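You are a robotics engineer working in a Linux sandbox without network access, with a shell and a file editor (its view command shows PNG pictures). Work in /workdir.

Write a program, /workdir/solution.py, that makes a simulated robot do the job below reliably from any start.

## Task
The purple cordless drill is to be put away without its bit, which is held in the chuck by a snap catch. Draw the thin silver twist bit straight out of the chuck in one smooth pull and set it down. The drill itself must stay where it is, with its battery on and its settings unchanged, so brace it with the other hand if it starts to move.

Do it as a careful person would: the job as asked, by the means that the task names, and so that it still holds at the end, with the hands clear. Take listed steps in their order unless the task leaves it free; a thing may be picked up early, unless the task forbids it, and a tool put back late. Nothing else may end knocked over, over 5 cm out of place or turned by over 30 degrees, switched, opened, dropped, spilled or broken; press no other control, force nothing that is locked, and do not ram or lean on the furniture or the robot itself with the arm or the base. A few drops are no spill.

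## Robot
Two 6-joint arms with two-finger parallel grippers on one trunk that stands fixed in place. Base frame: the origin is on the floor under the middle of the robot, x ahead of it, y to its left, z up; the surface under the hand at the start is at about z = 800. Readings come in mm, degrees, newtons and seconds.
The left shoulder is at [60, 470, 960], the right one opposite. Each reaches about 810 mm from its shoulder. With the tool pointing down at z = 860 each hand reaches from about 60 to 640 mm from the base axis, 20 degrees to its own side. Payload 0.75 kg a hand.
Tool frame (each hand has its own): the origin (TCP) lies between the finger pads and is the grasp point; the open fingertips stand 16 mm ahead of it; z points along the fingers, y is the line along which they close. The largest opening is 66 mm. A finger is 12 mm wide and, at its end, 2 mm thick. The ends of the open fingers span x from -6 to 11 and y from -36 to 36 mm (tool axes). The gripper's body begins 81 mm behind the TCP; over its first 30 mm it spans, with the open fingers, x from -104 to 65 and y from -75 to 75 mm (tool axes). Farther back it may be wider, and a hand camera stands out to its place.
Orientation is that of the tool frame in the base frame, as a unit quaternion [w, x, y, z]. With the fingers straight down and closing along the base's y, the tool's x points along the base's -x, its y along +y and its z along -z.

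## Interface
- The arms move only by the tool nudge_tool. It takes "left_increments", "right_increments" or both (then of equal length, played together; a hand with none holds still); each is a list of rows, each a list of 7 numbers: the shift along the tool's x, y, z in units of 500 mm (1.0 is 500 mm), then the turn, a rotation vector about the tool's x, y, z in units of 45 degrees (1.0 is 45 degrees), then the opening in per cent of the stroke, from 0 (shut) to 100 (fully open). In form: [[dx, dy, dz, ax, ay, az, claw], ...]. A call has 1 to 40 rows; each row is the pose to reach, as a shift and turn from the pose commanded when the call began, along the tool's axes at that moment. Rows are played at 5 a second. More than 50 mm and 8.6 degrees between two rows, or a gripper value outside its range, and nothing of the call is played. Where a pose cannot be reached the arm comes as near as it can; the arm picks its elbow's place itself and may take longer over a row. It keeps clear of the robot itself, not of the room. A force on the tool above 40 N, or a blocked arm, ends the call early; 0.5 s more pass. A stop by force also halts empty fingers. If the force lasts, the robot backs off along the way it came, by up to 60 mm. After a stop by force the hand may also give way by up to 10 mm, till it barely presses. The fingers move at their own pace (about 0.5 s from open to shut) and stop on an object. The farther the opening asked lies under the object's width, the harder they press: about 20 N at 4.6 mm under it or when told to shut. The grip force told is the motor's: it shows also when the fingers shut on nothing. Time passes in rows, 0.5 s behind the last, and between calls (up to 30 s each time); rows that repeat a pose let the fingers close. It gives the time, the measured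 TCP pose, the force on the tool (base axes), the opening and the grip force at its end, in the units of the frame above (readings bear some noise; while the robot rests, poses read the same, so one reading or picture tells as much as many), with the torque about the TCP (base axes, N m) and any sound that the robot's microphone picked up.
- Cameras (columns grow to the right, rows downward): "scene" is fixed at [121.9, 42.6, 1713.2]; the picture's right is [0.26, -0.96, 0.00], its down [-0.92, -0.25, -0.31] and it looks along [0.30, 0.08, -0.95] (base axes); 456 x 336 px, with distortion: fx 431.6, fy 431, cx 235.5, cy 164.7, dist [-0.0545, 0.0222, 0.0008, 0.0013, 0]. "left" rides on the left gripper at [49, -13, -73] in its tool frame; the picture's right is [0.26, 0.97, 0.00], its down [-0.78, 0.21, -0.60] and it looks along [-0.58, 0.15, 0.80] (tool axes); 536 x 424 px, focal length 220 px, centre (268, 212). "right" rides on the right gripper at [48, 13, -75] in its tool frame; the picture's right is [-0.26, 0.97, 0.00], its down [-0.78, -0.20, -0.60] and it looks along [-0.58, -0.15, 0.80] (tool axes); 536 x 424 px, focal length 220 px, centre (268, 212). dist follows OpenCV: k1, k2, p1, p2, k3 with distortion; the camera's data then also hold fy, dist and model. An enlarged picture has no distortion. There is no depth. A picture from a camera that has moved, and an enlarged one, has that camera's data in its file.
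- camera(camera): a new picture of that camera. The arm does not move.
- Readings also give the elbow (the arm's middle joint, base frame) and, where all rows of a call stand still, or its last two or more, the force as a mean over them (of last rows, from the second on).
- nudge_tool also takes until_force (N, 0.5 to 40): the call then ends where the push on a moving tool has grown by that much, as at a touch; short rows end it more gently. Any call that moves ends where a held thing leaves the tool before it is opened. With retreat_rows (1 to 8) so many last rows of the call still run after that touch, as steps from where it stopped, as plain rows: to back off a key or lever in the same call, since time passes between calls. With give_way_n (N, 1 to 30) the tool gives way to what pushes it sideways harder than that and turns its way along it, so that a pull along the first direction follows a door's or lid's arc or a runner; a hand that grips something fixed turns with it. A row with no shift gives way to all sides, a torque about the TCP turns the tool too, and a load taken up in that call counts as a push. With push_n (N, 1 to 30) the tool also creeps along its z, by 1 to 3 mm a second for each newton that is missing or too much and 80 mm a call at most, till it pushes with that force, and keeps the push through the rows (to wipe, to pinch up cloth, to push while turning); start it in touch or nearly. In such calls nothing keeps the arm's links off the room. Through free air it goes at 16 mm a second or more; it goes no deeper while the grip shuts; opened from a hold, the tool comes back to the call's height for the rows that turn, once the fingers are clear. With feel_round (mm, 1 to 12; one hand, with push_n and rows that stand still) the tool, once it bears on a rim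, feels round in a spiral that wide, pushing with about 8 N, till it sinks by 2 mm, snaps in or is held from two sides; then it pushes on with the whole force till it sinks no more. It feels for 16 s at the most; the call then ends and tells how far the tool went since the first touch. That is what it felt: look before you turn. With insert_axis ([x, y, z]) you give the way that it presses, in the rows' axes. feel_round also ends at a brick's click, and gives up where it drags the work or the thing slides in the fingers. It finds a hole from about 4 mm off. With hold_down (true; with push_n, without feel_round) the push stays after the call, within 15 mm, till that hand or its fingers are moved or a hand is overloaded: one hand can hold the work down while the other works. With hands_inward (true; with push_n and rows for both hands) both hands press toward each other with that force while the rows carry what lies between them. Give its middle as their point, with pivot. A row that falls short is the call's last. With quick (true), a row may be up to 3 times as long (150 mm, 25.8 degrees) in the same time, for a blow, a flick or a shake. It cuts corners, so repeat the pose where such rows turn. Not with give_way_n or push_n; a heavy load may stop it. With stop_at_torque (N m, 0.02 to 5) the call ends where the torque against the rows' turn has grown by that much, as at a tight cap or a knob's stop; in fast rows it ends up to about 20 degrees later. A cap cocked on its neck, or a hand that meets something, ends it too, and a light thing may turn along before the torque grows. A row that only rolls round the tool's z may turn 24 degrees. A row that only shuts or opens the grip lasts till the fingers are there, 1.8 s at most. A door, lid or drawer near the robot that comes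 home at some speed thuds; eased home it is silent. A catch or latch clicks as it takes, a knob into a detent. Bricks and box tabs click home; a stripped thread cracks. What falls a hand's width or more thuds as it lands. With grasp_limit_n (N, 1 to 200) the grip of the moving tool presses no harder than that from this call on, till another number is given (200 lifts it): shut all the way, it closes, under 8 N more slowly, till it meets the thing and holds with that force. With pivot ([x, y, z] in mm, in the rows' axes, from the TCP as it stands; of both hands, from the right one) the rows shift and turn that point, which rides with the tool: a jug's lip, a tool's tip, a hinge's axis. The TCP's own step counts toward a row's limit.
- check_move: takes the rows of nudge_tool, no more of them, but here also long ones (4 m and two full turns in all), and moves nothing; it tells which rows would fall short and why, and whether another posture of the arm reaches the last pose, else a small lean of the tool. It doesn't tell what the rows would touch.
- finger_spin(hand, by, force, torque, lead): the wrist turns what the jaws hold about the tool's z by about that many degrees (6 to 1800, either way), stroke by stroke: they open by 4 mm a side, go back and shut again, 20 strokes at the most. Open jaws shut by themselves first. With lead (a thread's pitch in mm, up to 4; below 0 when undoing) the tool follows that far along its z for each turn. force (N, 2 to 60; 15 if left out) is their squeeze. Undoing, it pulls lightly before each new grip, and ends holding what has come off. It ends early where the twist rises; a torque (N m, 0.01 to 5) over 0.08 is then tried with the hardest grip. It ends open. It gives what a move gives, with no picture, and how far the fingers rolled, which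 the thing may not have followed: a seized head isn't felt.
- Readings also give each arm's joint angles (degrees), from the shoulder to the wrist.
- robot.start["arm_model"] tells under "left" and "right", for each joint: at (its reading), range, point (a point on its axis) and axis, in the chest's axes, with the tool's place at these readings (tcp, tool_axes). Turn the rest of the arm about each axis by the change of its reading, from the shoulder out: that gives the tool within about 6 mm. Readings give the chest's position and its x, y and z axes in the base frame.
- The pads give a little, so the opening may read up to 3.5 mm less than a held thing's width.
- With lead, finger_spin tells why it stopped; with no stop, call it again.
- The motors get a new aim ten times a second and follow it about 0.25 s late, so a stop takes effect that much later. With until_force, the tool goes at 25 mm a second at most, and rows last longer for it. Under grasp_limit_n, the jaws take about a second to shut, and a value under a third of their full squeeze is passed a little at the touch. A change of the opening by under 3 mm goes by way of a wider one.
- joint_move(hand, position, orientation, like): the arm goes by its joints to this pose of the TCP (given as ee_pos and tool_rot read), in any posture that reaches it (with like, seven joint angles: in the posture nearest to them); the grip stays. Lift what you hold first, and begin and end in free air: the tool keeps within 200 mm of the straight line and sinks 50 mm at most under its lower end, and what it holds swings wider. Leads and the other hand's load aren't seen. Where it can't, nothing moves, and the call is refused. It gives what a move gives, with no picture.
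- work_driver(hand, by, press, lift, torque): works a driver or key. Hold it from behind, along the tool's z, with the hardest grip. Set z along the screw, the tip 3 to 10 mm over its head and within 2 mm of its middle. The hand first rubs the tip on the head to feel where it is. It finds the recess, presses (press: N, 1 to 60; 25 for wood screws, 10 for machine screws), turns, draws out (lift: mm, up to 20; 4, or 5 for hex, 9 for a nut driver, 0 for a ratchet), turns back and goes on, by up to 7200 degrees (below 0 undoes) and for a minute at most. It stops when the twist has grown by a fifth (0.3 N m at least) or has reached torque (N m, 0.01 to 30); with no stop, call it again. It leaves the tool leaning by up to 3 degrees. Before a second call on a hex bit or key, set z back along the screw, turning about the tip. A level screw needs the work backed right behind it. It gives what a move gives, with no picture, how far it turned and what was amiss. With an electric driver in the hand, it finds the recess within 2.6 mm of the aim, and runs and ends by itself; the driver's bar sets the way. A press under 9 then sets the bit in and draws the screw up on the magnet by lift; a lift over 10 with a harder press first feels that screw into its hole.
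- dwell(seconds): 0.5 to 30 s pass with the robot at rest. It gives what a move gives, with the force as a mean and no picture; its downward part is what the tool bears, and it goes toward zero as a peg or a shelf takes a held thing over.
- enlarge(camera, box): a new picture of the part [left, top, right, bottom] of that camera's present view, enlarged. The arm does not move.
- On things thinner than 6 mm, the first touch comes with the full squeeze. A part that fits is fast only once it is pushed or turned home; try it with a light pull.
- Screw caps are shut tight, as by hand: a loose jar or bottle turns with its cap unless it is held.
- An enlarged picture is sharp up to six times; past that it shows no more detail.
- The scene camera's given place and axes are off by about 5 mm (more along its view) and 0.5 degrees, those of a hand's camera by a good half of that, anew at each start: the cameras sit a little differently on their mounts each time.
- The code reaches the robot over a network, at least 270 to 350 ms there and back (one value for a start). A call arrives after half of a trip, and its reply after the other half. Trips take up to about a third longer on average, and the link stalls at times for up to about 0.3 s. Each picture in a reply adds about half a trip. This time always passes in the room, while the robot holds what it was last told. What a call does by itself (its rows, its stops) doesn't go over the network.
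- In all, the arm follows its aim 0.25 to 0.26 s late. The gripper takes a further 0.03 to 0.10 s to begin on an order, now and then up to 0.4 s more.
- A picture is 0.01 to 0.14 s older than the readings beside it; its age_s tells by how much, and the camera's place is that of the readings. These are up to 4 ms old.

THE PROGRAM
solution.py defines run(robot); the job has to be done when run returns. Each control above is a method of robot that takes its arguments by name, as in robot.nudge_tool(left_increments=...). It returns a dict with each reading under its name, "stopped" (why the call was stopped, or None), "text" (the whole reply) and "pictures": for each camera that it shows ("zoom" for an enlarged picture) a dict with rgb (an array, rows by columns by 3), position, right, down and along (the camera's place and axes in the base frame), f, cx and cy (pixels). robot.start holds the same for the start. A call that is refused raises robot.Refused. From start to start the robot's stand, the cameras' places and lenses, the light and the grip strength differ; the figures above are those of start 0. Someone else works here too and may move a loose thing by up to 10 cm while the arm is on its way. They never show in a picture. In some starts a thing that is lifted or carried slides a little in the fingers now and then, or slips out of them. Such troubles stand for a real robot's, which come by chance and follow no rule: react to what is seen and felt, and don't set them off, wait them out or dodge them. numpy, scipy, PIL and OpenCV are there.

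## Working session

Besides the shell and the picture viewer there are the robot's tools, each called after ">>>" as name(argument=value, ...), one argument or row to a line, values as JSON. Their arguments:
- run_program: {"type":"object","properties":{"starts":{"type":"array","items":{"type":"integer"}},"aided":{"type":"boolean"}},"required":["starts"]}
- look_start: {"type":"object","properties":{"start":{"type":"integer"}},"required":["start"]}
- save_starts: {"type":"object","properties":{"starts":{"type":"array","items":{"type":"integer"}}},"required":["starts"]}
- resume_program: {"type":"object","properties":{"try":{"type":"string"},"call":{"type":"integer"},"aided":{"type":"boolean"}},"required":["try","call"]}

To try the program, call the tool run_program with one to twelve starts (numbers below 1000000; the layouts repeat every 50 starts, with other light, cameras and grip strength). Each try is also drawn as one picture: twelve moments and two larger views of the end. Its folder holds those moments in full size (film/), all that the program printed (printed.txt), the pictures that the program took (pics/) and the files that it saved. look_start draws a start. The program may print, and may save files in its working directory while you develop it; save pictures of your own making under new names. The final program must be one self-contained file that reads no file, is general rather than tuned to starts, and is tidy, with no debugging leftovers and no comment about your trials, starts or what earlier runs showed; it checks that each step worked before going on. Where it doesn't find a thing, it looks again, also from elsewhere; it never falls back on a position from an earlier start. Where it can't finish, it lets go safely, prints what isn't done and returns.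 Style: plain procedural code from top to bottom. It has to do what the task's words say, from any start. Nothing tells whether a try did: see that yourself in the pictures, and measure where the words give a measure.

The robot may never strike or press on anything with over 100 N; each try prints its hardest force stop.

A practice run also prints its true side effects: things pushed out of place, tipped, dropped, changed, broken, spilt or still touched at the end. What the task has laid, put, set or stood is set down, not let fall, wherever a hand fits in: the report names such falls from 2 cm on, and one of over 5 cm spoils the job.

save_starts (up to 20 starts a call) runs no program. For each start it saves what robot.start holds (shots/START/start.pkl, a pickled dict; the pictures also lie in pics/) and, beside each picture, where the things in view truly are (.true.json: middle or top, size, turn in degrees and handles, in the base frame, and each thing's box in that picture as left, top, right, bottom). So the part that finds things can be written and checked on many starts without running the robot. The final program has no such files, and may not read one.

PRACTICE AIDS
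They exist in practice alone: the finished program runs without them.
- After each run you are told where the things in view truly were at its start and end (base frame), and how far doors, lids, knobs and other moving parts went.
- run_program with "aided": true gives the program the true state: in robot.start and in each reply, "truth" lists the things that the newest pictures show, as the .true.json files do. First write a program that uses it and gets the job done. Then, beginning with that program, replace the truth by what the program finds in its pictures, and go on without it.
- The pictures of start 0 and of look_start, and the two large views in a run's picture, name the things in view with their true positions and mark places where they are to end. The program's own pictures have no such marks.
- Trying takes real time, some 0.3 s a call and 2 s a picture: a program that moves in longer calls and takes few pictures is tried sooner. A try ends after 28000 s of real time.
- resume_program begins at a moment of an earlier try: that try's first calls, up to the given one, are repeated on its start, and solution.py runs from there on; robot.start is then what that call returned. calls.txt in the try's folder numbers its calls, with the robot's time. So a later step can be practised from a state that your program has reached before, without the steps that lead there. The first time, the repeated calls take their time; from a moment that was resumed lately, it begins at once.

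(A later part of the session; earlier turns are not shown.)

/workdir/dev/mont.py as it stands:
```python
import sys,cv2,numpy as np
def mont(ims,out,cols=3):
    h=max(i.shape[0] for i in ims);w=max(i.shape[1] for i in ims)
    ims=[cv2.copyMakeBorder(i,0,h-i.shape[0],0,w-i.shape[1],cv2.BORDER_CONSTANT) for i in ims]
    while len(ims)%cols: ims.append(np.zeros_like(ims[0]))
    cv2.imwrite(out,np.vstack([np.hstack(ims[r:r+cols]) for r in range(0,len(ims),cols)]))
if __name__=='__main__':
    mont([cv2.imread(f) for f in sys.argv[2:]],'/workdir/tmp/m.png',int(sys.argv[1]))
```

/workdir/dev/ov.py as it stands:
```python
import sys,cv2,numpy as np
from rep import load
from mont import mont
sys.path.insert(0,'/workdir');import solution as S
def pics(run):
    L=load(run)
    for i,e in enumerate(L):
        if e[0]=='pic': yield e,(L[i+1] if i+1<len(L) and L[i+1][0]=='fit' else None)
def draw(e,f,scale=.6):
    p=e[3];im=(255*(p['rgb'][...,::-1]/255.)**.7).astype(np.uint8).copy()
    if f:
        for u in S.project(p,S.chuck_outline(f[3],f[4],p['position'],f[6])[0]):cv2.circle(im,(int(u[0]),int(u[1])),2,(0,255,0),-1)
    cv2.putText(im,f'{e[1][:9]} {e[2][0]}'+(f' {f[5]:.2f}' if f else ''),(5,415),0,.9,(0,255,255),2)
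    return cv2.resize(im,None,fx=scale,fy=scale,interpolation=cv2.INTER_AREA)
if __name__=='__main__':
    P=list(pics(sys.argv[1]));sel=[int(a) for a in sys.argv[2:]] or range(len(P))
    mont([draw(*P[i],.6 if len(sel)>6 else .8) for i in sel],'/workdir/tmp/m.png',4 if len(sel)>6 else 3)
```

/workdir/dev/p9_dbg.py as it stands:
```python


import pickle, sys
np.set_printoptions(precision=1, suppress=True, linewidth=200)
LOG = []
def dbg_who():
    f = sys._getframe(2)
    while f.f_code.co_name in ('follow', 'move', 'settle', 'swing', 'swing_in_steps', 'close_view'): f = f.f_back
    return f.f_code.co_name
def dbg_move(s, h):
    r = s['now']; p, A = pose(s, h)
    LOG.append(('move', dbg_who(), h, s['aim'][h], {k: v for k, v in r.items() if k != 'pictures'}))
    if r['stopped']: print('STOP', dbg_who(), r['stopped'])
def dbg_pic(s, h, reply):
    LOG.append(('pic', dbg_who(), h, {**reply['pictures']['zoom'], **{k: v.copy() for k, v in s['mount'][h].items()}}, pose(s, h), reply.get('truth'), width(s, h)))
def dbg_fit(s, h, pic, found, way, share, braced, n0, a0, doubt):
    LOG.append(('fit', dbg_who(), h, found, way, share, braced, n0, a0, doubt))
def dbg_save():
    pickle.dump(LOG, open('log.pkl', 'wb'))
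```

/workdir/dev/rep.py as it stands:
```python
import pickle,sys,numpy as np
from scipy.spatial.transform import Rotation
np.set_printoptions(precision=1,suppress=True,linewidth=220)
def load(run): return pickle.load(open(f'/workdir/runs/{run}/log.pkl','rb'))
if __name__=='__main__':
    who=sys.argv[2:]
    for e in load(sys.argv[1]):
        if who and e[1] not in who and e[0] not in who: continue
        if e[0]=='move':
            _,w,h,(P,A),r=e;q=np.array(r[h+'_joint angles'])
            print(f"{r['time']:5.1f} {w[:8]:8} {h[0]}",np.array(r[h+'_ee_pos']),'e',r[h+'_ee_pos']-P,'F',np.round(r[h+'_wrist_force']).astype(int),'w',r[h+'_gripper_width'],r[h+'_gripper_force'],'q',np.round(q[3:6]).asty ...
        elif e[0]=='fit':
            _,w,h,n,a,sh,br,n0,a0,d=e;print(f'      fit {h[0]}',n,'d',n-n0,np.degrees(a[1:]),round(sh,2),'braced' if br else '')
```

```bash
cd /workdir/dev; for r in 3 0 2; do echo $r; python3 rep.py 021_start$r | awk '/brace/{f=1} f' | grep -v 'fit r' | tail -n +4 | cut -c1-130 | head -19; done; python3 - <<'EOF'
from ov import *
ims=[]
for r,sel in (('3',[-3,-2,-1]),('0',range(-8,0)),('2',[-2])):
    P=list(pics('021_start'+r));ims+=[draw(*P[i]) for i in sel]
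mont(ims,'/workdir/tmp/m.png',4)
EOF
```

```text
3
 39.8 brace    r [533.8  66.  971.7] e [-1.7  1.4 -7.6] F [2 3 6] w 65.9 0.1 q [ 74  -1 -36] 
 41.5 brace    r [535.4  62.6 968.2] e [-1.9  1.5 -8.6] F [3 5 5] w 65.9 0.0 q [ 75  -2 -37] 
 43.3 set_open r [536.   61.8 968.4] e [-1.3  0.7 -8.4] F [1 2 3] w 43.7 33.5 q [ 75  -2 -37] 
 44.5 set_open l [449.8 167.7 995.5] e [-1.8  1.3 -6.7] F [-3  4  6] w 32.9 0.1 q [132   0 -73] 
 46.5 pinch    l [ 475.   148.6 1008.2] e [-1.9  3.5 -5.8] F [-10   9   4] w 32.9 0.1 q [125   0 -68] 
      fit l [15.7  1.4 74.6] d [-3.3  3.1 22.4] [ 0.1 -0.2] 0.9 braced
 49.5 pinch    l [ 513.5  119.8 1019. ] e [-1.9  2.3 -6.1] F [-11   9   4] w 32.9 0.0 q [114   0 -60] 
      fit l [18.8 -0.1 19.5] d [ 1.6 -0.9 -5.8] [0.1 0. ] 0.85 braced
 51.9 pinch    l [ 524.7  110.8 1020.7] e [-1.2  1.8 -6.1] F [-12   9   4] w 32.9 0.1 q [111   0 -58] 
      fit l [13.7 -0.6  6.4] d [-3.9 -0.6  1.3] [ 0. -0.] 0.6 braced
 53.8 sight_ch l [ 516.2  117.3 1006.7] e [  1.9  -0.8 -16.9] F [ 9 -7 -3] w 32.9 0.2 q [114   0 -60] 
      fit l [ 2.4 -2.2 20.7] d [-3.4 -0.1  2.2] [ 0.  -1.2] 0.65 braced
 55.8 sight_ch l [504.7 125.6 999.9] e [  1.9  -1.5 -20.4] F [11 -9 -6] w 32.9 0.2 q [117   0 -63] 
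      fit l [-0.3 -3.6 32.7] d [-1.9 -1.2 -0.9] [-0.2 -1.1] 0.65 braced
0
 37.9 brace    r [422.1  87.3 966.7] e [-1.1  2.2 -3.7] F [2 5 6] w 66.1 0.0 q [ 91   0 -46] 
 39.5 brace    r [421.8  82.5 959.3] e [-0.5  1.7 -8.2] F [4 7 3] w 66.1 0.1 q [ 92  -1 -46] 
 41.4 set_open r [421.9  82.2 959. ] e [-0.4  1.4 -8.5] F [-1  1  2] w 44.0 19.7 q [ 92  -1 -46] 
 42.6 set_open l [348.1 153.7 982.4] e [ 0.6  1.8 -4.2] F [-1  1  0] w 33.1 0.1 q [146   0 -80] 
 44.9 pinch    l [370.1 127.7 991.2] e [-2.   2.  -4.5] F [-9  8  4] w 33.1 0.0 q [140   0 -74] 
      fit l [11.6  8.3 75.3] d [-5.9  6.6 22.2] [ 0.1 -0.1] 0.95 braced
 48.0 pinch    l [ 408.7   97.3 1001.6] e [-2.3  1.  -6.4] F [-10   9   3] w 33.1 0.1 q [129  -1 -67] 
      fit l [ 9.2  3.9 27.8] d [-6.5  3.3  2.1] [0.3 0.1] 0.7 braced
 50.4 pinch    l [ 425.3   84.9 1012. ] e [-3.2  0.1 -7.3] F [-10   9   4] w 33.1 0.0 q [124   0 -62] 
      fit l [23.2  1.  -6.2] d [  6.5  -0.2 -12.4] [-0.  -0.3] 1.0 braced
 52.8 pinch    l [ 421.5   92.3 1007.8] e [ 0.7 -0.8 -4.2] F [ 5 -3  5] w 33.1 0.1 q [126   0 -64] 
 54.4 pinch    l [ 417.8   92.9 1006.5] e [ 0.9 -1.1 -4. ] F [ 4 -2  5] w 33.1 0.1 q [127   0 -65] 
 56.3 set_open l [ 413.9   90.1 1007. ] e [-3.  -3.9 -3.5] F [ 2 -6  5] w 0.0 20.0 q [127   0 -65] 
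 58.6 pull     r [421.6  82.3 959.1] e [-1.8  5.1 27.1] F [ 0  2 16] w 44.0 20.5 q [ 92  -2 -46] 
 61.5 pull     l [ 420.2  115.3 1089.7] e [  1.6  -3.2 -17.7] F [ 8 -8 -7] w 0.0 16.1 q [126  -4 -48] 
 63.2 pull     r [421.7  82.2 957. ] e [ -0.6   1.4 -10.5] F [3 7 0] w 43.7 20.0 q [ 92  -1 -47] 
 65.9 lay_down l [ 375.2  244.9 1031.4] e [ 1.5 -2.4 -7.3] F [10 -8  1] w 0.0 15.9 q [135   2  11] 
 67.8 lay_down l [325.2 376.8 965.6] e [-3.6  0.6 -4.4] F [-11   3  -6] w 0.0 15.9 q [131   0  55] 
 70.4 lay_down l [327.9 376.9 855.2] e [-0.9  0.7  0.2] F [ 3 -2  8] w 0.0 15.7 q [143   0  29] 
2
 34.8 brace    r [459.5  40.6 975. ] e [-0.5  1.1 -2.9] F [3 4 7] w 65.8 0.0 q [ 96  -1 -47] 
 36.4 brace    r [459.1  36.7 970.3] e [ 1.4 -0.5 -4. ] F [4 3 7] w 65.8 0.0 q [ 96   0 -48] 
 38.1 brace    r [457.8  37.4 969.5] e [ 2.  -1.3 -4.8] F [1 0 4] w 65.8 0.1 q [ 97  -1 -48] 
 39.9 set_open r [456.8  38.1 969.4] e [ 1.  -0.6 -4.9] F [2 1 6] w 43.7 33.4 q [ 97  -1 -48] 
 41.1 set_open l [392.  110.3 995. ] e [ 0.1  0.  -6.6] F [0 2 7] w 33.0 0.1 q [133   0 -77] 
 43.1 pinch    l [ 413.    87.  1006.3] e [-1.   2.5 -5.5] F [-8 10  5] w 33.0 0.0 q [126   0 -71] 
      fit l [18.1  5.2 72.3] d [-1.5  5.9 19.1] [0.  0.1] 0.95 braced
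 45.9 pinch    l [ 445.5   55.  1015.2] e [-2.7  0.5 -6.4] F [-10  10   4] w 33.0 0.1 q [116   0 -64] 
      fit l [12.2  6.  29.7] d [-4.3  3.4  3.7] [-0.  -0.1] 0.75 braced
 48.4 pinch    l [ 465.8   44.6 1023.6] e [-2.1  1.8 -8. ] F [-10  11   4] w 33.0 0.1 q [110   0 -60] 
      fit l [20.3 -2.1 -1.2] d [ 3.8 -0.7 -8.1] [-0.3 -0.2] 0.75 braced
 50.5 pinch    l [ 462.4   45.6 1022.5] e [ 0.8 -0.2 -5.3] F [ 4 -2  4] w 33.0 0.0 q [111   0 -61] 
 52.1 pinch    l [ 459.4   46.3 1017.2] e [  0.7  -1.6 -10.6] F [ 5 -5  2] w 33.0 0.1 q [112   0 -61] 
 53.7 pinch    l [ 459.8   48.2 1017.6] e [  1.1  -1.1 -10.2] F [ 5 -4  2] w 33.0 0.2 q [112   0 -62] 
 55.5 set_open l [ 455.5   44.3 1018.6] e [-3.2 -5.  -9.2] F [ 3 -7  4] w 0.0 30.3 q [112   0 -62] 
 57.8 pull     r [455.7  38.3 969.1] e [-2.2  5.4 25.8] F [ 4  9 16] w 43.9 33.1 q [ 97  -1 -48] 
 60.2 pull     l [ 455.8   46.9 1035.7] e [ -2.9 -26.9 -89.1] F [-1  2  4] w 0.0 28.4 q [112  -1 -64] stopped in row 8 (left hand)
 61.8 pull     r [455.6  38.3 969.1] e [-0.2 -0.4 -5.2] F [  2  -1 -14] w 43.9 32.6 q [ 97  -1 -48] 
```

View /workdir/tmp/m.png

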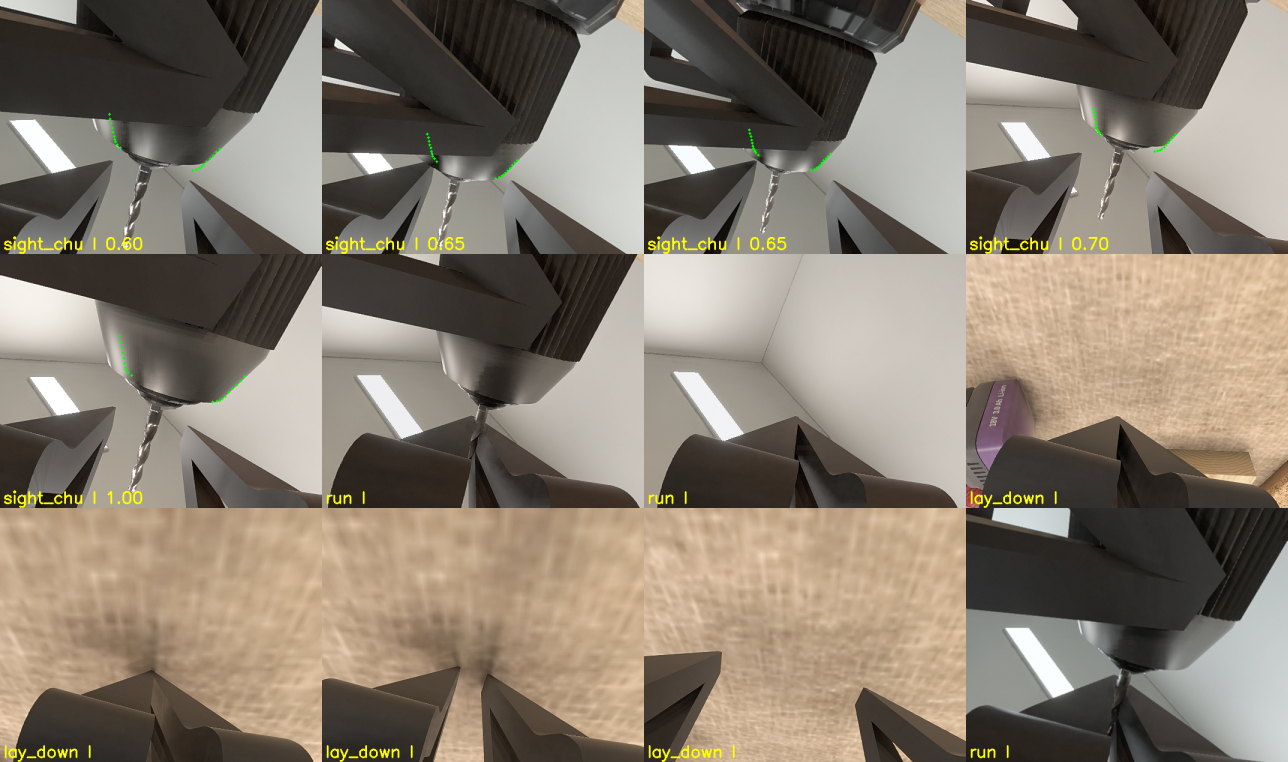

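```bash
cd /workdir/dev; ls -la; wc -l p*.py; cat build.sh; cat p0_head.py p1_find.py
```

```text
total 5968
drwxr-xr-x 2 agent agent    4096 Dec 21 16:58 .
drwxr-xr-x 9 agent agent    4096 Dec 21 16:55 ..
-rw-r--r-- 1 agent agent     340 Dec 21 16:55 build.sh
-rw-r--r-- 1 agent agent    1117 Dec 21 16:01 e1.py
-rw-r--r-- 1 agent agent    1662 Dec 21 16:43 e10.py
-rw-r--r-- 1 agent agent    1160 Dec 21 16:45 e11.py
-rw-r--r-- 1 agent agent    1060 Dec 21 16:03 e2.py
-rw-r--r-- 1 agent agent    1075 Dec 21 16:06 e3.py
-rw-r--r-- 1 agent agent     856 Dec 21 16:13 e4.py
-rw-r--r-- 1 agent agent     523 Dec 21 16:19 e5.py
-rw-r--r-- 1 agent agent     935 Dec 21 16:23 e6.py
-rw-r--r-- 1 agent agent    1305 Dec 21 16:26 e7.py
-rw-r--r-- 1 agent agent    1371 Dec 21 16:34 e8.py
-rw-r--r-- 1 agent agent    1426 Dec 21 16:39 e9.py
-rw-r--r-- 1 agent agent    6566 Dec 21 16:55 fnd.py
-rw-r--r-- 1 agent agent    1293 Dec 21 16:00 kin.py
-rw-r--r-- 1 agent agent    5710 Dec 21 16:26 lib0.py
-rw-r--r-- 1 agent agent    2101 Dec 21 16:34 lib1.py
-rw-r--r-- 1 agent agent     475 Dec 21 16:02 mont.py
-rw-r--r-- 1 agent agent     898 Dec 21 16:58 ov.py
-rw-r--r-- 1 agent agent    2427 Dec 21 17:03 p0_head.py
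-rw-r--r-- 1 agent agent    4721 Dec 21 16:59 p1_find.py
-rw-r--r-- 1 agent agent    7818 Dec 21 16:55 p2_fit.py
-rw-r--r-- 1 agent agent    6432 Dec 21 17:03 p3_move.py
-rw-r--r-- 1 agent agent    6725 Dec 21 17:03 p4_job.py
-rw-r--r-- 1 agent agent     889 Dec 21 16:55 p9_dbg.py
-rw-r--r-- 1 agent agent     845 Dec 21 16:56 rep.py
-rw-r--r-- 1 agent agent    2077 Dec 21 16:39 res1.py
-rw-r--r-- 1 agent agent     647 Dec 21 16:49 sc.py
-rw-r--r-- 1 agent agent    1195 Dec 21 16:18 t1.py
-rw-r--r-- 1 agent agent    1300 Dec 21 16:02 v1.py
-rw-r--r-- 1 agent agent     472 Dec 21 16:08 v2.py
-rw-r--r-- 1 agent agent     866 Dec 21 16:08 v3.py
-rw-r--r-- 1 agent agent    3345 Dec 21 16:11 v4.py
-rw-r--r-- 1 agent agent    3960 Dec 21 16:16 v5.py
-rw-r--r-- 1 agent agent     744 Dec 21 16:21 v6.py
-rw-r--r-- 1 agent agent    1317 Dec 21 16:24 v7.py
-rw-r--r-- 1 agent agent     837 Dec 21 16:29 v8.py
-rw-r--r-- 1 agent agent    8208 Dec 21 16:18 vis.py
-rw-r--r-- 1 agent agent 5914733 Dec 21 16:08 zpics.pkl
   71 p0_head.py
   92 p1_find.py
  159 p2_fit.py
  149 p3_move.py
  164 p4_job.py
   19 p9_dbg.py
  654 total
cd /workdir/dev
if [ "$1" = final ]; then cat p0_head.py p1_find.py p2_fit.py p3_move.py p4_job.py | grep -v '#DBG' | cat -s | python3 tidy.py > ../solution.py
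else cat p0_head.py p1_find.py p2_fit.py p3_move.py p4_job.py p9_dbg.py > ../solution.py; fi
python3 -m pyflakes ../solution.py 2>/dev/null || python3 -m py_compile ../solution.py
"""Draws the twist bit out of the purple drill's chuck and lays it on the table.

The right hand braces the drill at the chuck's sleeve and the left hand pulls. Lengths are in mm.
"""
import cv2
import numpy as np
from scipy.spatial.transform import Rotation

UP = np.array([0.0, 0.0, 1.0])
TABLE = 800.0

# The drill rests on its back and its battery, so the chuck points up and leans toward the battery.
NOSE_HEIGHT = 192.0
LEAN = np.radians(14.2)
PINCH_AT, BRACE_AT = 14.0, -28.0  # along the chuck's axis, from its nose
SLEEVE_WIDTH = 43.0

PADS = np.array([3.8, 0.0, 6.0])  # where a held thing sits in the tool frame
FINGER_VIEW = {"left": [130, 10, 430, 247], "right": [106, 10, 406, 247]}
PARK = {"left": np.array([310.0, 640.0, 1130.0]), "right": np.array([300.0, -330.0, 1130.0])}
JOINT_STIFFNESS = np.array([136.0, 220.0, np.inf, 300.0, 150.0, 230.0, 150.0])  # N m per radian


class Trouble(Exception):
    """A step did not work."""


# Geometry

def unit(v):
    return np.asarray(v, float) / np.linalg.norm(v)


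def frame(z, x):
    """Tool axes with the fingers along z and the x axis as near to x as it can be."""
    z = unit(z)
    x = unit(x - z * (x @ z))
    return np.column_stack([x, np.cross(z, x), z])


def pitched(heading, degrees):
    """Tool axes that point along a level heading and so many degrees down, the camera underneath."""
    c, s = np.cos(np.radians(degrees)), np.sin(np.radians(degrees))
    return frame(heading * c - UP * s, -heading * s - UP * c)


def project(pic, points):
    d = points - pic["position"]
    depth = np.maximum(d @ pic["along"], 1.0)
    x, y = d @ pic["right"] / depth, d @ pic["down"] / depth
    if "dist" in pic:
        k1, k2, p1, p2, k3 = pic["dist"]
        r = np.minimum(x * x + y * y, 1.0)
        g = 1 + r * (k1 + r * (k2 + r * k3))
        x, y = x * g + 2 * p1 * x * y + p2 * (r + 2 * x * x), y * g + p1 * (r + 2 * y * y) + 2 * p2 * x * y
    return np.stack([pic["cx"] + pic["f"] * x, pic["cy"] + pic.get("fy", pic["f"]) * y], axis=-1)


def grid(*ranges):
    return np.stack(np.meshgrid(*ranges, indexing="ij"), axis=-1).astype(float)


def sample(image, uv):
    uv = uv.astype(np.float32)
    return cv2.remap(image, uv[..., 0], uv[..., 1], cv2.INTER_LINEAR, borderMode=cv2.BORDER_CONSTANT)


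def inside(pic, uv):
    h, w = pic["rgb"].shape[:2]
    return (uv[..., 0] > 3) & (uv[..., 0] < w - 3) & (uv[..., 1] > 3) & (uv[..., 1] < h - 3)


# Finding the drill and a bare spot from afar

def purple_of(pic):
    r, g, b = np.moveaxis(cv2.GaussianBlur(pic["rgb"].astype(np.float32), (0, 0), 0.6) + 8, 2, 0)
    return np.clip((np.minimum(r, b) / g - 1.02) / 0.14, 0, 1) * np.clip((b / r - 0.66) / 0.1, 0, 1)


def drill_shifted(before, after, nose):
    """Whether purple shows near the drill where it did not before; an arm in the way hides some but adds none."""
    old = cv2.dilate((purple_of(before) > 0.3).astype(np.float32), np.ones((5, 5)))
    new = cv2.erode((purple_of(after) > 0.8) * (1 - old), np.ones((2, 2)))
    span = np.arange(-300, 301, 4)
    area = sample(new, project(after, grid(nose[0] + span, nose[1] + span, [TABLE + 80])[:, :, 0])).sum() * 16
    print('new purple', round(float(area))) #DBG
    return area > 200


def drill_pattern():
    """Points of the drill seen from above (toward the battery, across, height) and their weights as purple."""
    purple = [grid([48, 58, 68, 78, 88], [-10, 0, 10], [74]),  # handle
              grid([102], [-24, -8, 8, 24], [95]),  # foot
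              grid([152, 162], [-28, -10, 10, 28], [108])]  # battery
    other = [grid([45, 60, 75], [-42, -30, 30, 42], [62]),  # beside the handle
             grid([124, 136], [-24, 0, 24], [116]),  # grey band
             grid([-16, -4, 8], [-10, 10], [172]),  # chuck
             grid([184], [-24, 0, 24], [80]), grid([135, 160], [-54, 54], [80])]  # round the battery
    purple, other = (np.vstack([g.reshape(-1, 3) for g in part]) for part in (purple, other))
    weights = np.r_[np.full(len(purple), 1 / len(purple)), np.full(len(other), -1.5 / len(other))]
    return np.vstack([purple, other]) - [68, 0, 0], weights


def find_drill(pic):
    """The chuck's nose and the level direction from it to the battery, or None."""
    purple = purple_of(pic)
    points, weights = drill_pattern()

    def best_of(handles, yaws):
        best = (-np.inf, None, None)
        for yaw in yaws:
            placed = handles[:, None] + Rotation.from_rotvec(UP * yaw).apply(points)
            score = sample(purple, project(pic, placed)) @ weights
            if score.max() > best[0]:
                best = (score.max(), handles[score.argmax()], yaw)
        return best

    places = grid(np.arange(150, 850, 7), np.arange(-600, 600, 7), [TABLE])[:, :, 0]
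    places = places[sample(purple, project(pic, places + 74 * UP)) > 0.5]
    if len(places) == 0:
        return None
    score, handle, yaw = best_of(places, np.radians(np.arange(0, 360, 6)))
    near = np.arange(-8, 8.1, 1.0)
    score, handle, yaw = best_of(handle + grid(near, near, [0]).reshape(-1, 3), yaw + np.radians(near))
    print('drill score', round(float(score), 2)) #DBG
    if score < 0.75:
        return None
    toward = np.array([np.cos(yaw), np.sin(yaw), 0.0])
    return handle - 75 * toward + NOSE_HEIGHT * UP, toward


def find_spot(pic, nose, toward, shoulder):
    """A bare spot of the table on the left arm's side, with room for the hand beside the drill, or None."""
    def from_drill(points):
        along = np.clip((points - nose) @ toward, -30, 140)
        return np.linalg.norm((points - nose - along[..., None] * toward)[..., :2], axis=-1)

    cell = 4.0
    span = np.arange(-460, 461, cell)
    places = grid(nose[0] + span, nose[1] + span, [TABLE])[:, :, 0]
    uv = project(pic, places)
    top = np.log(cv2.GaussianBlur(sample(pic["rgb"].astype(np.float32), uv), (0, 0), 1.5) + 8)
    ring = inside(pic, uv) & (from_drill(places) > 60) & (from_drill(places) < 130)
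    if not ring.any():
        return None
    odd = top - np.median(top[ring], axis=0)
    light = odd.mean(axis=2).astype(np.float32)
    edge = np.hypot(cv2.Sobel(light, cv2.CV_32F, 1, 0), cv2.Sobel(light, cv2.CV_32F, 0, 1)) / 8
    bare = (np.abs(odd - light[..., None]).max(axis=2) < 0.09) & (np.abs(light) < 0.45) & (edge < 0.04)
    room = cv2.distanceTransform((bare & inside(pic, uv)).astype(np.uint8), cv2.DIST_L2, 5) * cell
    patches = cv2.connectedComponents((room > 20).astype(np.uint8))[1]
    reach = np.linalg.norm((places - shoulder)[..., :2], axis=-1)
    wrists = places + (shoulder - places) * (100 / np.maximum(reach, 100))[..., None]
    clearance = np.minimum(from_drill(places), from_drill(wrists))
    allowed = (np.isin(patches, patches[ring]) & (room > 40) & (clearance > 120) & (reach > 280) & (reach < 500)
               & (places[..., 1] > nose[1] + 110))
    DBG.update(bare=bare, room=room, top=top, allowed=allowed) #DBG
    if not allowed.any():
        return None
    merit = np.minimum(room, 85) + 0.5 * np.minimum(clearance, 160) - 0.1 * np.linalg.norm(places - nose, axis=-1)
    return places[allowed][merit[allowed].argmax()]

DBG = {} #DBG
```

```bash
cd /workdir/dev; cat p2_fit.py p3_move.py
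```

```text
# Fitting outlines in a hand camera's picture; places are in the tool frame

def shade(pic, blur):
    return cv2.GaussianBlur(np.sqrt(pic["rgb"].astype(np.float32).mean(axis=2)), (0, 0), blur)


def outline_pixels(pic, outline):
    """Pixels of an outline and its normals there, which point to the brighter side."""
    points, tangents, outward = outline
    uv = project(pic, points)
    t = project(pic, points + 0.1 * tangents) - uv
    n = np.column_stack([t[:, 1], -t[:, 0]]) / np.linalg.norm(t, axis=1)[:, None]
    return uv, n * np.sign(((project(pic, points + 0.1 * outward) - uv) * n).sum(axis=1))[:, None]


def best_shift(pic, outlines, span):
    """Slides each outline over the picture; gives the best one's index and its shift in pixels."""
    k = 150.0 / pic["f"]
    small = cv2.GaussianBlur(cv2.resize(shade(pic, 0.5 / k), None, fx=k, fy=k), (0, 0), 0.7)
    s = int(span * k)
    gx, gy = (np.pad(cv2.Sobel(small, cv2.CV_32F, a, 1 - a) / 8, 2 * s + 1) for a in (1, 0))
    best = (-np.inf, 0, np.zeros(2))
    for i, outline in enumerate(outlines):
        uv, normals = outline_pixels(pic, outline)
        score = np.zeros((2 * s + 1, 2 * s + 1), np.float32)
        for (u, v), n in zip(np.round((uv + 0.5) * k - 0.5).astype(int) + s + 1, normals.astype(np.float32)):
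            if 0 <= u < gx.shape[1] - 2 * s and 0 <= v < gx.shape[0] - 2 * s:
                x, y = gx[v:v + 2 * s + 1, u:u + 2 * s + 1], gy[v:v + 2 * s + 1, u:u + 2 * s + 1]
                score += np.clip(x * n[0] + y * n[1] - np.abs(x * n[1] - y * n[0]), 0, 0.45)
        v, u = np.unravel_index(score.argmax(), score.shape)
        if score[v, u] > best[0]:
            best = (score[v, u], i, np.array([u - s, v - s]) / k)
    return best[1:]


def fit_outline(pic, outline_at, x, prior):
    """Moves the parameters x till the outline lies on edges; gives them and the share of it that does."""
    image = shade(pic, 0.9)
    px = pic["f"] / 220.0
    for reach in (5, 4, 3, 2, 1.5, 1.5):
        uv, n = outline_pixels(pic, outline_at(x))
        steps = np.arange(-reach * px - 1, reach * px + 1.01, 0.25)
        across = uv[:, None] + n[:, None] * steps[:, None]
        side = np.column_stack([-n[:, 1], n[:, 0]])[:, None]
        profile = np.mean([sample(image, across + side * o) for o in (-2, -1, 0, 1, 2)], axis=0)
        rise, steps = profile[:, 8:] - profile[:, :-8], steps[4:-4]
        at = np.argmax(rise * np.exp(-0.5 * (steps / (reach * px)) ** 2), axis=1)
        seen = inside(pic, uv) & (rise[np.arange(len(at)), at] > 0.15)
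        edge = uv + n * steps[at, None]

        def misfit(y):
            return np.r_[((project(pic, outline_at(y)[0]) - edge) * n).sum(axis=1) * seen / px, prior(y)]

        r = misfit(x)
        slopes = np.column_stack([(misfit(x + 1e-3 * e) - r) * 1e3 for e in np.eye(len(x))])
        step = np.zeros(len(x))
        for _ in range(8):
            weight = 1 / np.sqrt(1 + ((r + slopes @ step) * 4 / reach) ** 2)
            weight[len(seen):] = 1
            step = -np.linalg.lstsq(slopes * weight[:, None], r * weight, rcond=None)[0]
        x = x + step
    return x, np.mean(seen & (np.abs(misfit(x)[:len(seen)]) < 0.7))


def shifted(pic, point, shift):
    """The point at the same depth that shows so many pixels away."""
    depth = (point - pic["position"]) @ pic["along"]
    return point + (pic["right"] * shift[0] + pic["down"] * shift[1]) * depth / pic["f"]


def finger_outline(width, offset):
    points, tangents, outward = [], [], []
    for s in (-1, 1):
        y = s * width / 2
        near, far = np.array([8.7, y, 16.0]), np.array([-1.2, y, 16.1])
        back = near + [0, 2.1 * s, 0]
        for a, b, out in ((near, far, [0, -s, 0]), (far, far + [-10.3, 2.8 * s, -30], [0, -s, 0]),
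                          (back, back + [5.1, 10.2 * s, -25], [1, 0, 0.6])):
            for f in np.linspace(0.15, 0.85, 8):
                points.append(a + f * (b - a) + offset)
                tangents.append(unit(b - a))
                outward.append(out)
    return np.array(points), np.array(tangents), np.array(outward, float)


def find_fingers(pic, width):
    """How far from their given place the fingers show, in the tool frame, and how well they fit."""
    tip = np.array([4.0, 0, 16])
    guesses = [unit(tip - pic["position"]) * d for d in np.arange(-12, 12.1, 1.5)]
    i, shift = best_shift(pic, [finger_outline(width, g) for g in guesses], 0.12 * pic["f"])
    x = shifted(pic, tip + guesses[i], shift) - tip
    return fit_outline(pic, lambda y: finger_outline(width, y), x, lambda y: y * 0.01)


def chuck_outline(nose, axis, eye, braced):
    """Sides and rims of the chuck's cone and, unless the other hand hides it, of its sleeve."""
    height = (eye - nose) @ axis
    u = eye - nose - height * axis
    distance = np.linalg.norm(u)
    u = u / distance
    v = np.cross(axis, u)
    points, tangents, outward = [], [], []
    sides = [(-22.3, 21.5, -8.7, 16.1, 8), (-44.3, 22.3, -22.3, 21.7, 10)]
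    rims = [(-8.7, 16.1, [-72, -64, -56, -48, 48, 56, 64, 72]), (-22.3, 21.5, np.linspace(-60, 60, 12))]
    if braced:
        sides, rims = [(-17.5, 19.6, -8.7, 16.1, 6)], rims[:1]
    for ta, ra, tb, rb, count in sides:
        slope = (rb - ra) / (tb - ta)
        c = np.clip((ra + slope * (height - ta)) / distance, -0.99, 0.99)
        f = np.linspace(0.12, 0.88, count)[:, None]
        for s in (-1, 1):
            e = c * u + s * np.sqrt(1 - c * c) * v
            points.append(nose + axis * (ta + f * (tb - ta)) + e * (ra + f * (rb - ra)))
            tangents.append(np.tile(axis + slope * e, (count, 1)))
            outward.append(np.tile(e, (count, 1)))
    for t, r, angles in rims:
        a = np.radians(angles)[:, None]
        e = np.cos(a) * u + np.sin(a) * v
        points.append(nose + axis * t + e * r)
        tangents.append(np.cos(a) * v - np.sin(a) * u)
        outward.append(np.tile(axis, (len(a), 1)))
    return np.vstack(points), np.vstack(tangents), np.vstack(outward)


def find_chuck(pic, nose, axis, doubt, braced):
    """The chuck's nose and axis, sought within doubt (mm) of a guess, and how well it fits."""
    eye = pic["position"]
    sight = unit(nose - eye)
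    side = unit(np.cross(axis, sight))
    ahead = np.cross(side, axis)
    distance = np.linalg.norm(nose - eye)
    scales = np.exp(np.arange(-1, 1.01, 1 / max(2, round(doubt / distance / 0.03))) * doubt / distance)
    guesses = [(eye + (nose - eye) * k, lean) for k in scales for lean in ([0] if braced else [-0.09, 0, 0.09])]
    outlines = [chuck_outline(n, unit(axis + side * lean), eye, braced) for n, lean in guesses]
    i, shift = best_shift(pic, outlines, doubt / distance * pic["f"])
    middle = guesses[i][0] - 22 * axis
    x = np.r_[shifted(pic, middle, shift) + 22 * axis, guesses[i][1], 0]

    def axis_at(y):
        return unit(axis + side * y[3] + ahead * y[4])

    firmness = [100, 100] if braced else [1, 6]
    x, share = fit_outline(pic, lambda y: chuck_outline(y[:3], axis_at(y), eye, braced), x, lambda y: y[3:] * firmness)
    return x[:3], axis_at(x), share


def bit_share(pic, root, axis, start, end):
    """The share of a stretch of a line along which something as thin as the bit stands out."""
    points = root + axis * np.linspace(start, end, 24)[:, None]
    side = unit(np.cross(axis, root - pic["position"]))
    image = shade(pic, 0.7)
    cut = np.arange(-5, 5.01, 0.25)
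    profile = sample(image, project(pic, points[:, None] + side * cut[:, None]))
    left, right = profile[:, cut < -3].mean(axis=1), profile[:, cut > 3].mean(axis=1)
    core = profile[:, np.abs(cut) < 1.8]
    stands_out = np.maximum(np.minimum(left, right) - core.min(axis=1), core.max(axis=1) - np.maximum(left, right))
    return np.mean((stands_out > 0.5) & inside(pic, project(pic, points)))


# Moving and looking. The dict s holds the robot, its last readings, and each hand's aim, opening and camera mount.

def pose(s, hand):
    w, x, y, z = s["now"][hand + "_tool_rot"]
    return np.array(s["now"][hand + "_ee_pos"], float), Rotation.from_quat([x, y, z, w]).as_matrix()


def width(s, hand):
    return s["now"][hand + "_gripper_width"]


def shoulder(s, hand):
    start = s["robot"].start
    return np.array(start["arm_model"][hand]["point"][1]) + start["chest position"]


def heading(s, hand, point):
    """The level direction from a shoulder to a point. A hand that keeps to it never has to roll its forearm."""
    return unit((point - shoulder(s, hand)) * [1, 1, 0])


def follow(s, hand, poses, may_stop=False, **options):
    """Plays one row for each pose."""
    place, axes = s["aim"][hand]
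    rows = [[*(axes.T @ (p - place) / 500), *(Rotation.from_matrix(axes.T @ a).as_rotvec(degrees=True) / 45),
             s["opening"][hand]] for p, a in poses]
    s["now"] = s["robot"].nudge_tool(**{hand + "_increments": np.array(rows, float).tolist()}, **options)
    s["aim"][hand] = poses[-1]
    dbg_move(s, hand) #DBG
    if s["now"]["stopped"]:
        s["aim"][hand] = pose(s, hand)
        if not may_stop:
            raise Trouble(s["now"]["stopped"])


def move(s, hand, place, axes=None, step=35, hold=1, **options):
    """Moves the aim along a straight line, so many mm a row, and holds it for some rows."""
    start, turned = s["aim"][hand]
    turn = np.zeros(3) if axes is None else Rotation.from_matrix(turned.T @ axes).as_rotvec()
    count = int(np.clip(np.ceil(max(np.linalg.norm(place - start) / step, np.linalg.norm(turn) / 0.12)), 1, 40 - hold))
    shares = np.r_[np.arange(1, count + 1) / count, np.ones(hold)]
    poses = [(start + (place - start) * f, turned @ Rotation.from_rotvec(turn * f).as_matrix()) for f in shares]
    follow(s, hand, poses, **options)


def settle(s, hand, place, axes, corrections=0):
    """Brings the measured pose to the wanted one by aiming beyond it as far as the soft arm trails.

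    The shoulder sticks and then slips, so errors in height are corrected by half and small ones not at all.
    """
    for k in range(corrections + 1):
        at, turned = pose(s, hand)
        error = place - at
        if k > 0:
            error[2] *= 0.5 if abs(error[2]) > 3 else 0
            if np.linalg.norm(error) < 1.2:
                return
        aim, aimed = s["aim"][hand]
        move(s, hand, aim + error, axes @ turned.T @ aimed, step=12, hold=3)


def swing(s, hand, place, pitch):
    """Goes by the joints, which takes the wrist through its stretched posture without a flip."""
    axes = pitched(heading(s, hand, place), pitch)
    x, y, z, w = Rotation.from_matrix(axes).as_quat().tolist()
    like = [s["now"][hand + "_joint angles"][0], 15.0, 0.0, 100.0, 0.0, pitch - 30.0, 0.0]
    s["now"] = s["robot"].joint_move(hand=hand, position=place.tolist(), orientation=[w, x, y, z], like=like)
    s["aim"][hand] = (place, axes)
    dbg_move(s, hand) #DBG
    if s["now"]["stopped"]:
        s["aim"][hand] = pose(s, hand)
        raise Trouble(s["now"]["stopped"])


def set_opening(s, hand, percent, rows=4):
    s["opening"][hand] = percent
    follow(s, hand, [s["aim"][hand]] * rows, may_stop=percent > 0)


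def arm_at(model, angles):
    """The tool's place and turn and the joints' points and axes at these joint angles."""
    turn, shift, points, axes = np.eye(3), np.zeros(3), [], []
    for zero, point, axis, angle in zip(model["at"], np.array(model["point"]), np.array(model["axis"]), angles):
        points.append(turn @ point + shift)
        axes.append(turn @ axis)
        joint = Rotation.from_rotvec(axis * np.radians(angle - zero)).as_matrix()
        turn, shift = turn @ joint, shift + turn @ (point - joint @ point)
    return turn @ model["tcp"] + shift, turn, np.array(points), np.array(axes)


def straining(s, hand, force, wrist_lift=0.0):
    """The aim at which the soft joints exert this force while the tool stays as it is.

    A wrist lift (degrees) raises the fingers on top of that.
    """
    model, angles = s["robot"].start["arm_model"][hand], np.array(s["now"][hand + "_joint angles"])
    place, turn, points, axes = arm_at(model, angles)
    bend = np.degrees(np.cross(axes, (place - points) / 1000) @ force / JOINT_STIFFNESS)
    bend[5] -= wrist_lift
    bent_place, bent_turn = arm_at(model, angles + bend)[:2]
    at, turned = pose(s, hand)
    return at + bent_place - place, bent_turn @ turn.T @ turned


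def mount_of(s, hand):
    """A hand camera's place and axes in the tool frame."""
    pic = s["robot"].start["pictures"][hand]
    place, axes = pose(s, hand)
    return {"position": axes.T @ (pic["position"] - place), **{k: axes.T @ pic[k] for k in ("right", "down", "along")}}


def picture(s, camera):
    return s["robot"].camera(camera=camera)["pictures"][camera]


def close_view(s, hand):
    """An enlarged picture of what lies before the fingers, with the camera given in the tool frame."""
    reply = s["robot"].enlarge(camera=hand, box=FINGER_VIEW[hand])
    dbg_pic(s, hand, reply) #DBG
    return {**reply["pictures"]["zoom"], **s["mount"][hand]}


def calibrate(s, hand):
    """Corrects the camera's place by where it sees the open fingers."""
    for _ in range(3):
        offset, share = find_fingers(close_view(s, hand), width(s, hand))
        print(hand, 'fingers', offset, round(share, 2)) #DBG
        if share > 0.75:
            s["mount"][hand]["position"] -= offset
            return
        move(s, hand, s["aim"][hand][0] + 25 * UP)
    raise Trouble(f"the {hand} camera does not make out its fingers")


def sight_chuck(s, hand, nose, axis, doubt, braced=False):
    """The chuck's nose and axis as this hand sees them; a poor fit is tried again from farther back."""
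    for attempt in range(3):
        if attempt:
            aim, aimed = s["aim"][hand]
            move(s, hand, aim - 15 * aimed[:, 2], hold=2)
        pic = close_view(s, hand)
        place, axes = pose(s, hand)
        found, way, share = find_chuck(pic, axes.T @ (nose - place), axes.T @ axis, doubt * (1 + attempt / 2), braced)
        dbg_fit(s, hand, pic, found, way, share, braced, axes.T @ (nose - place), axes.T @ axis, doubt) #DBG
        if share > 0.68:
            return place + axes @ found, axes @ way
    raise Trouble(f"the {hand} camera does not find the chuck")
```

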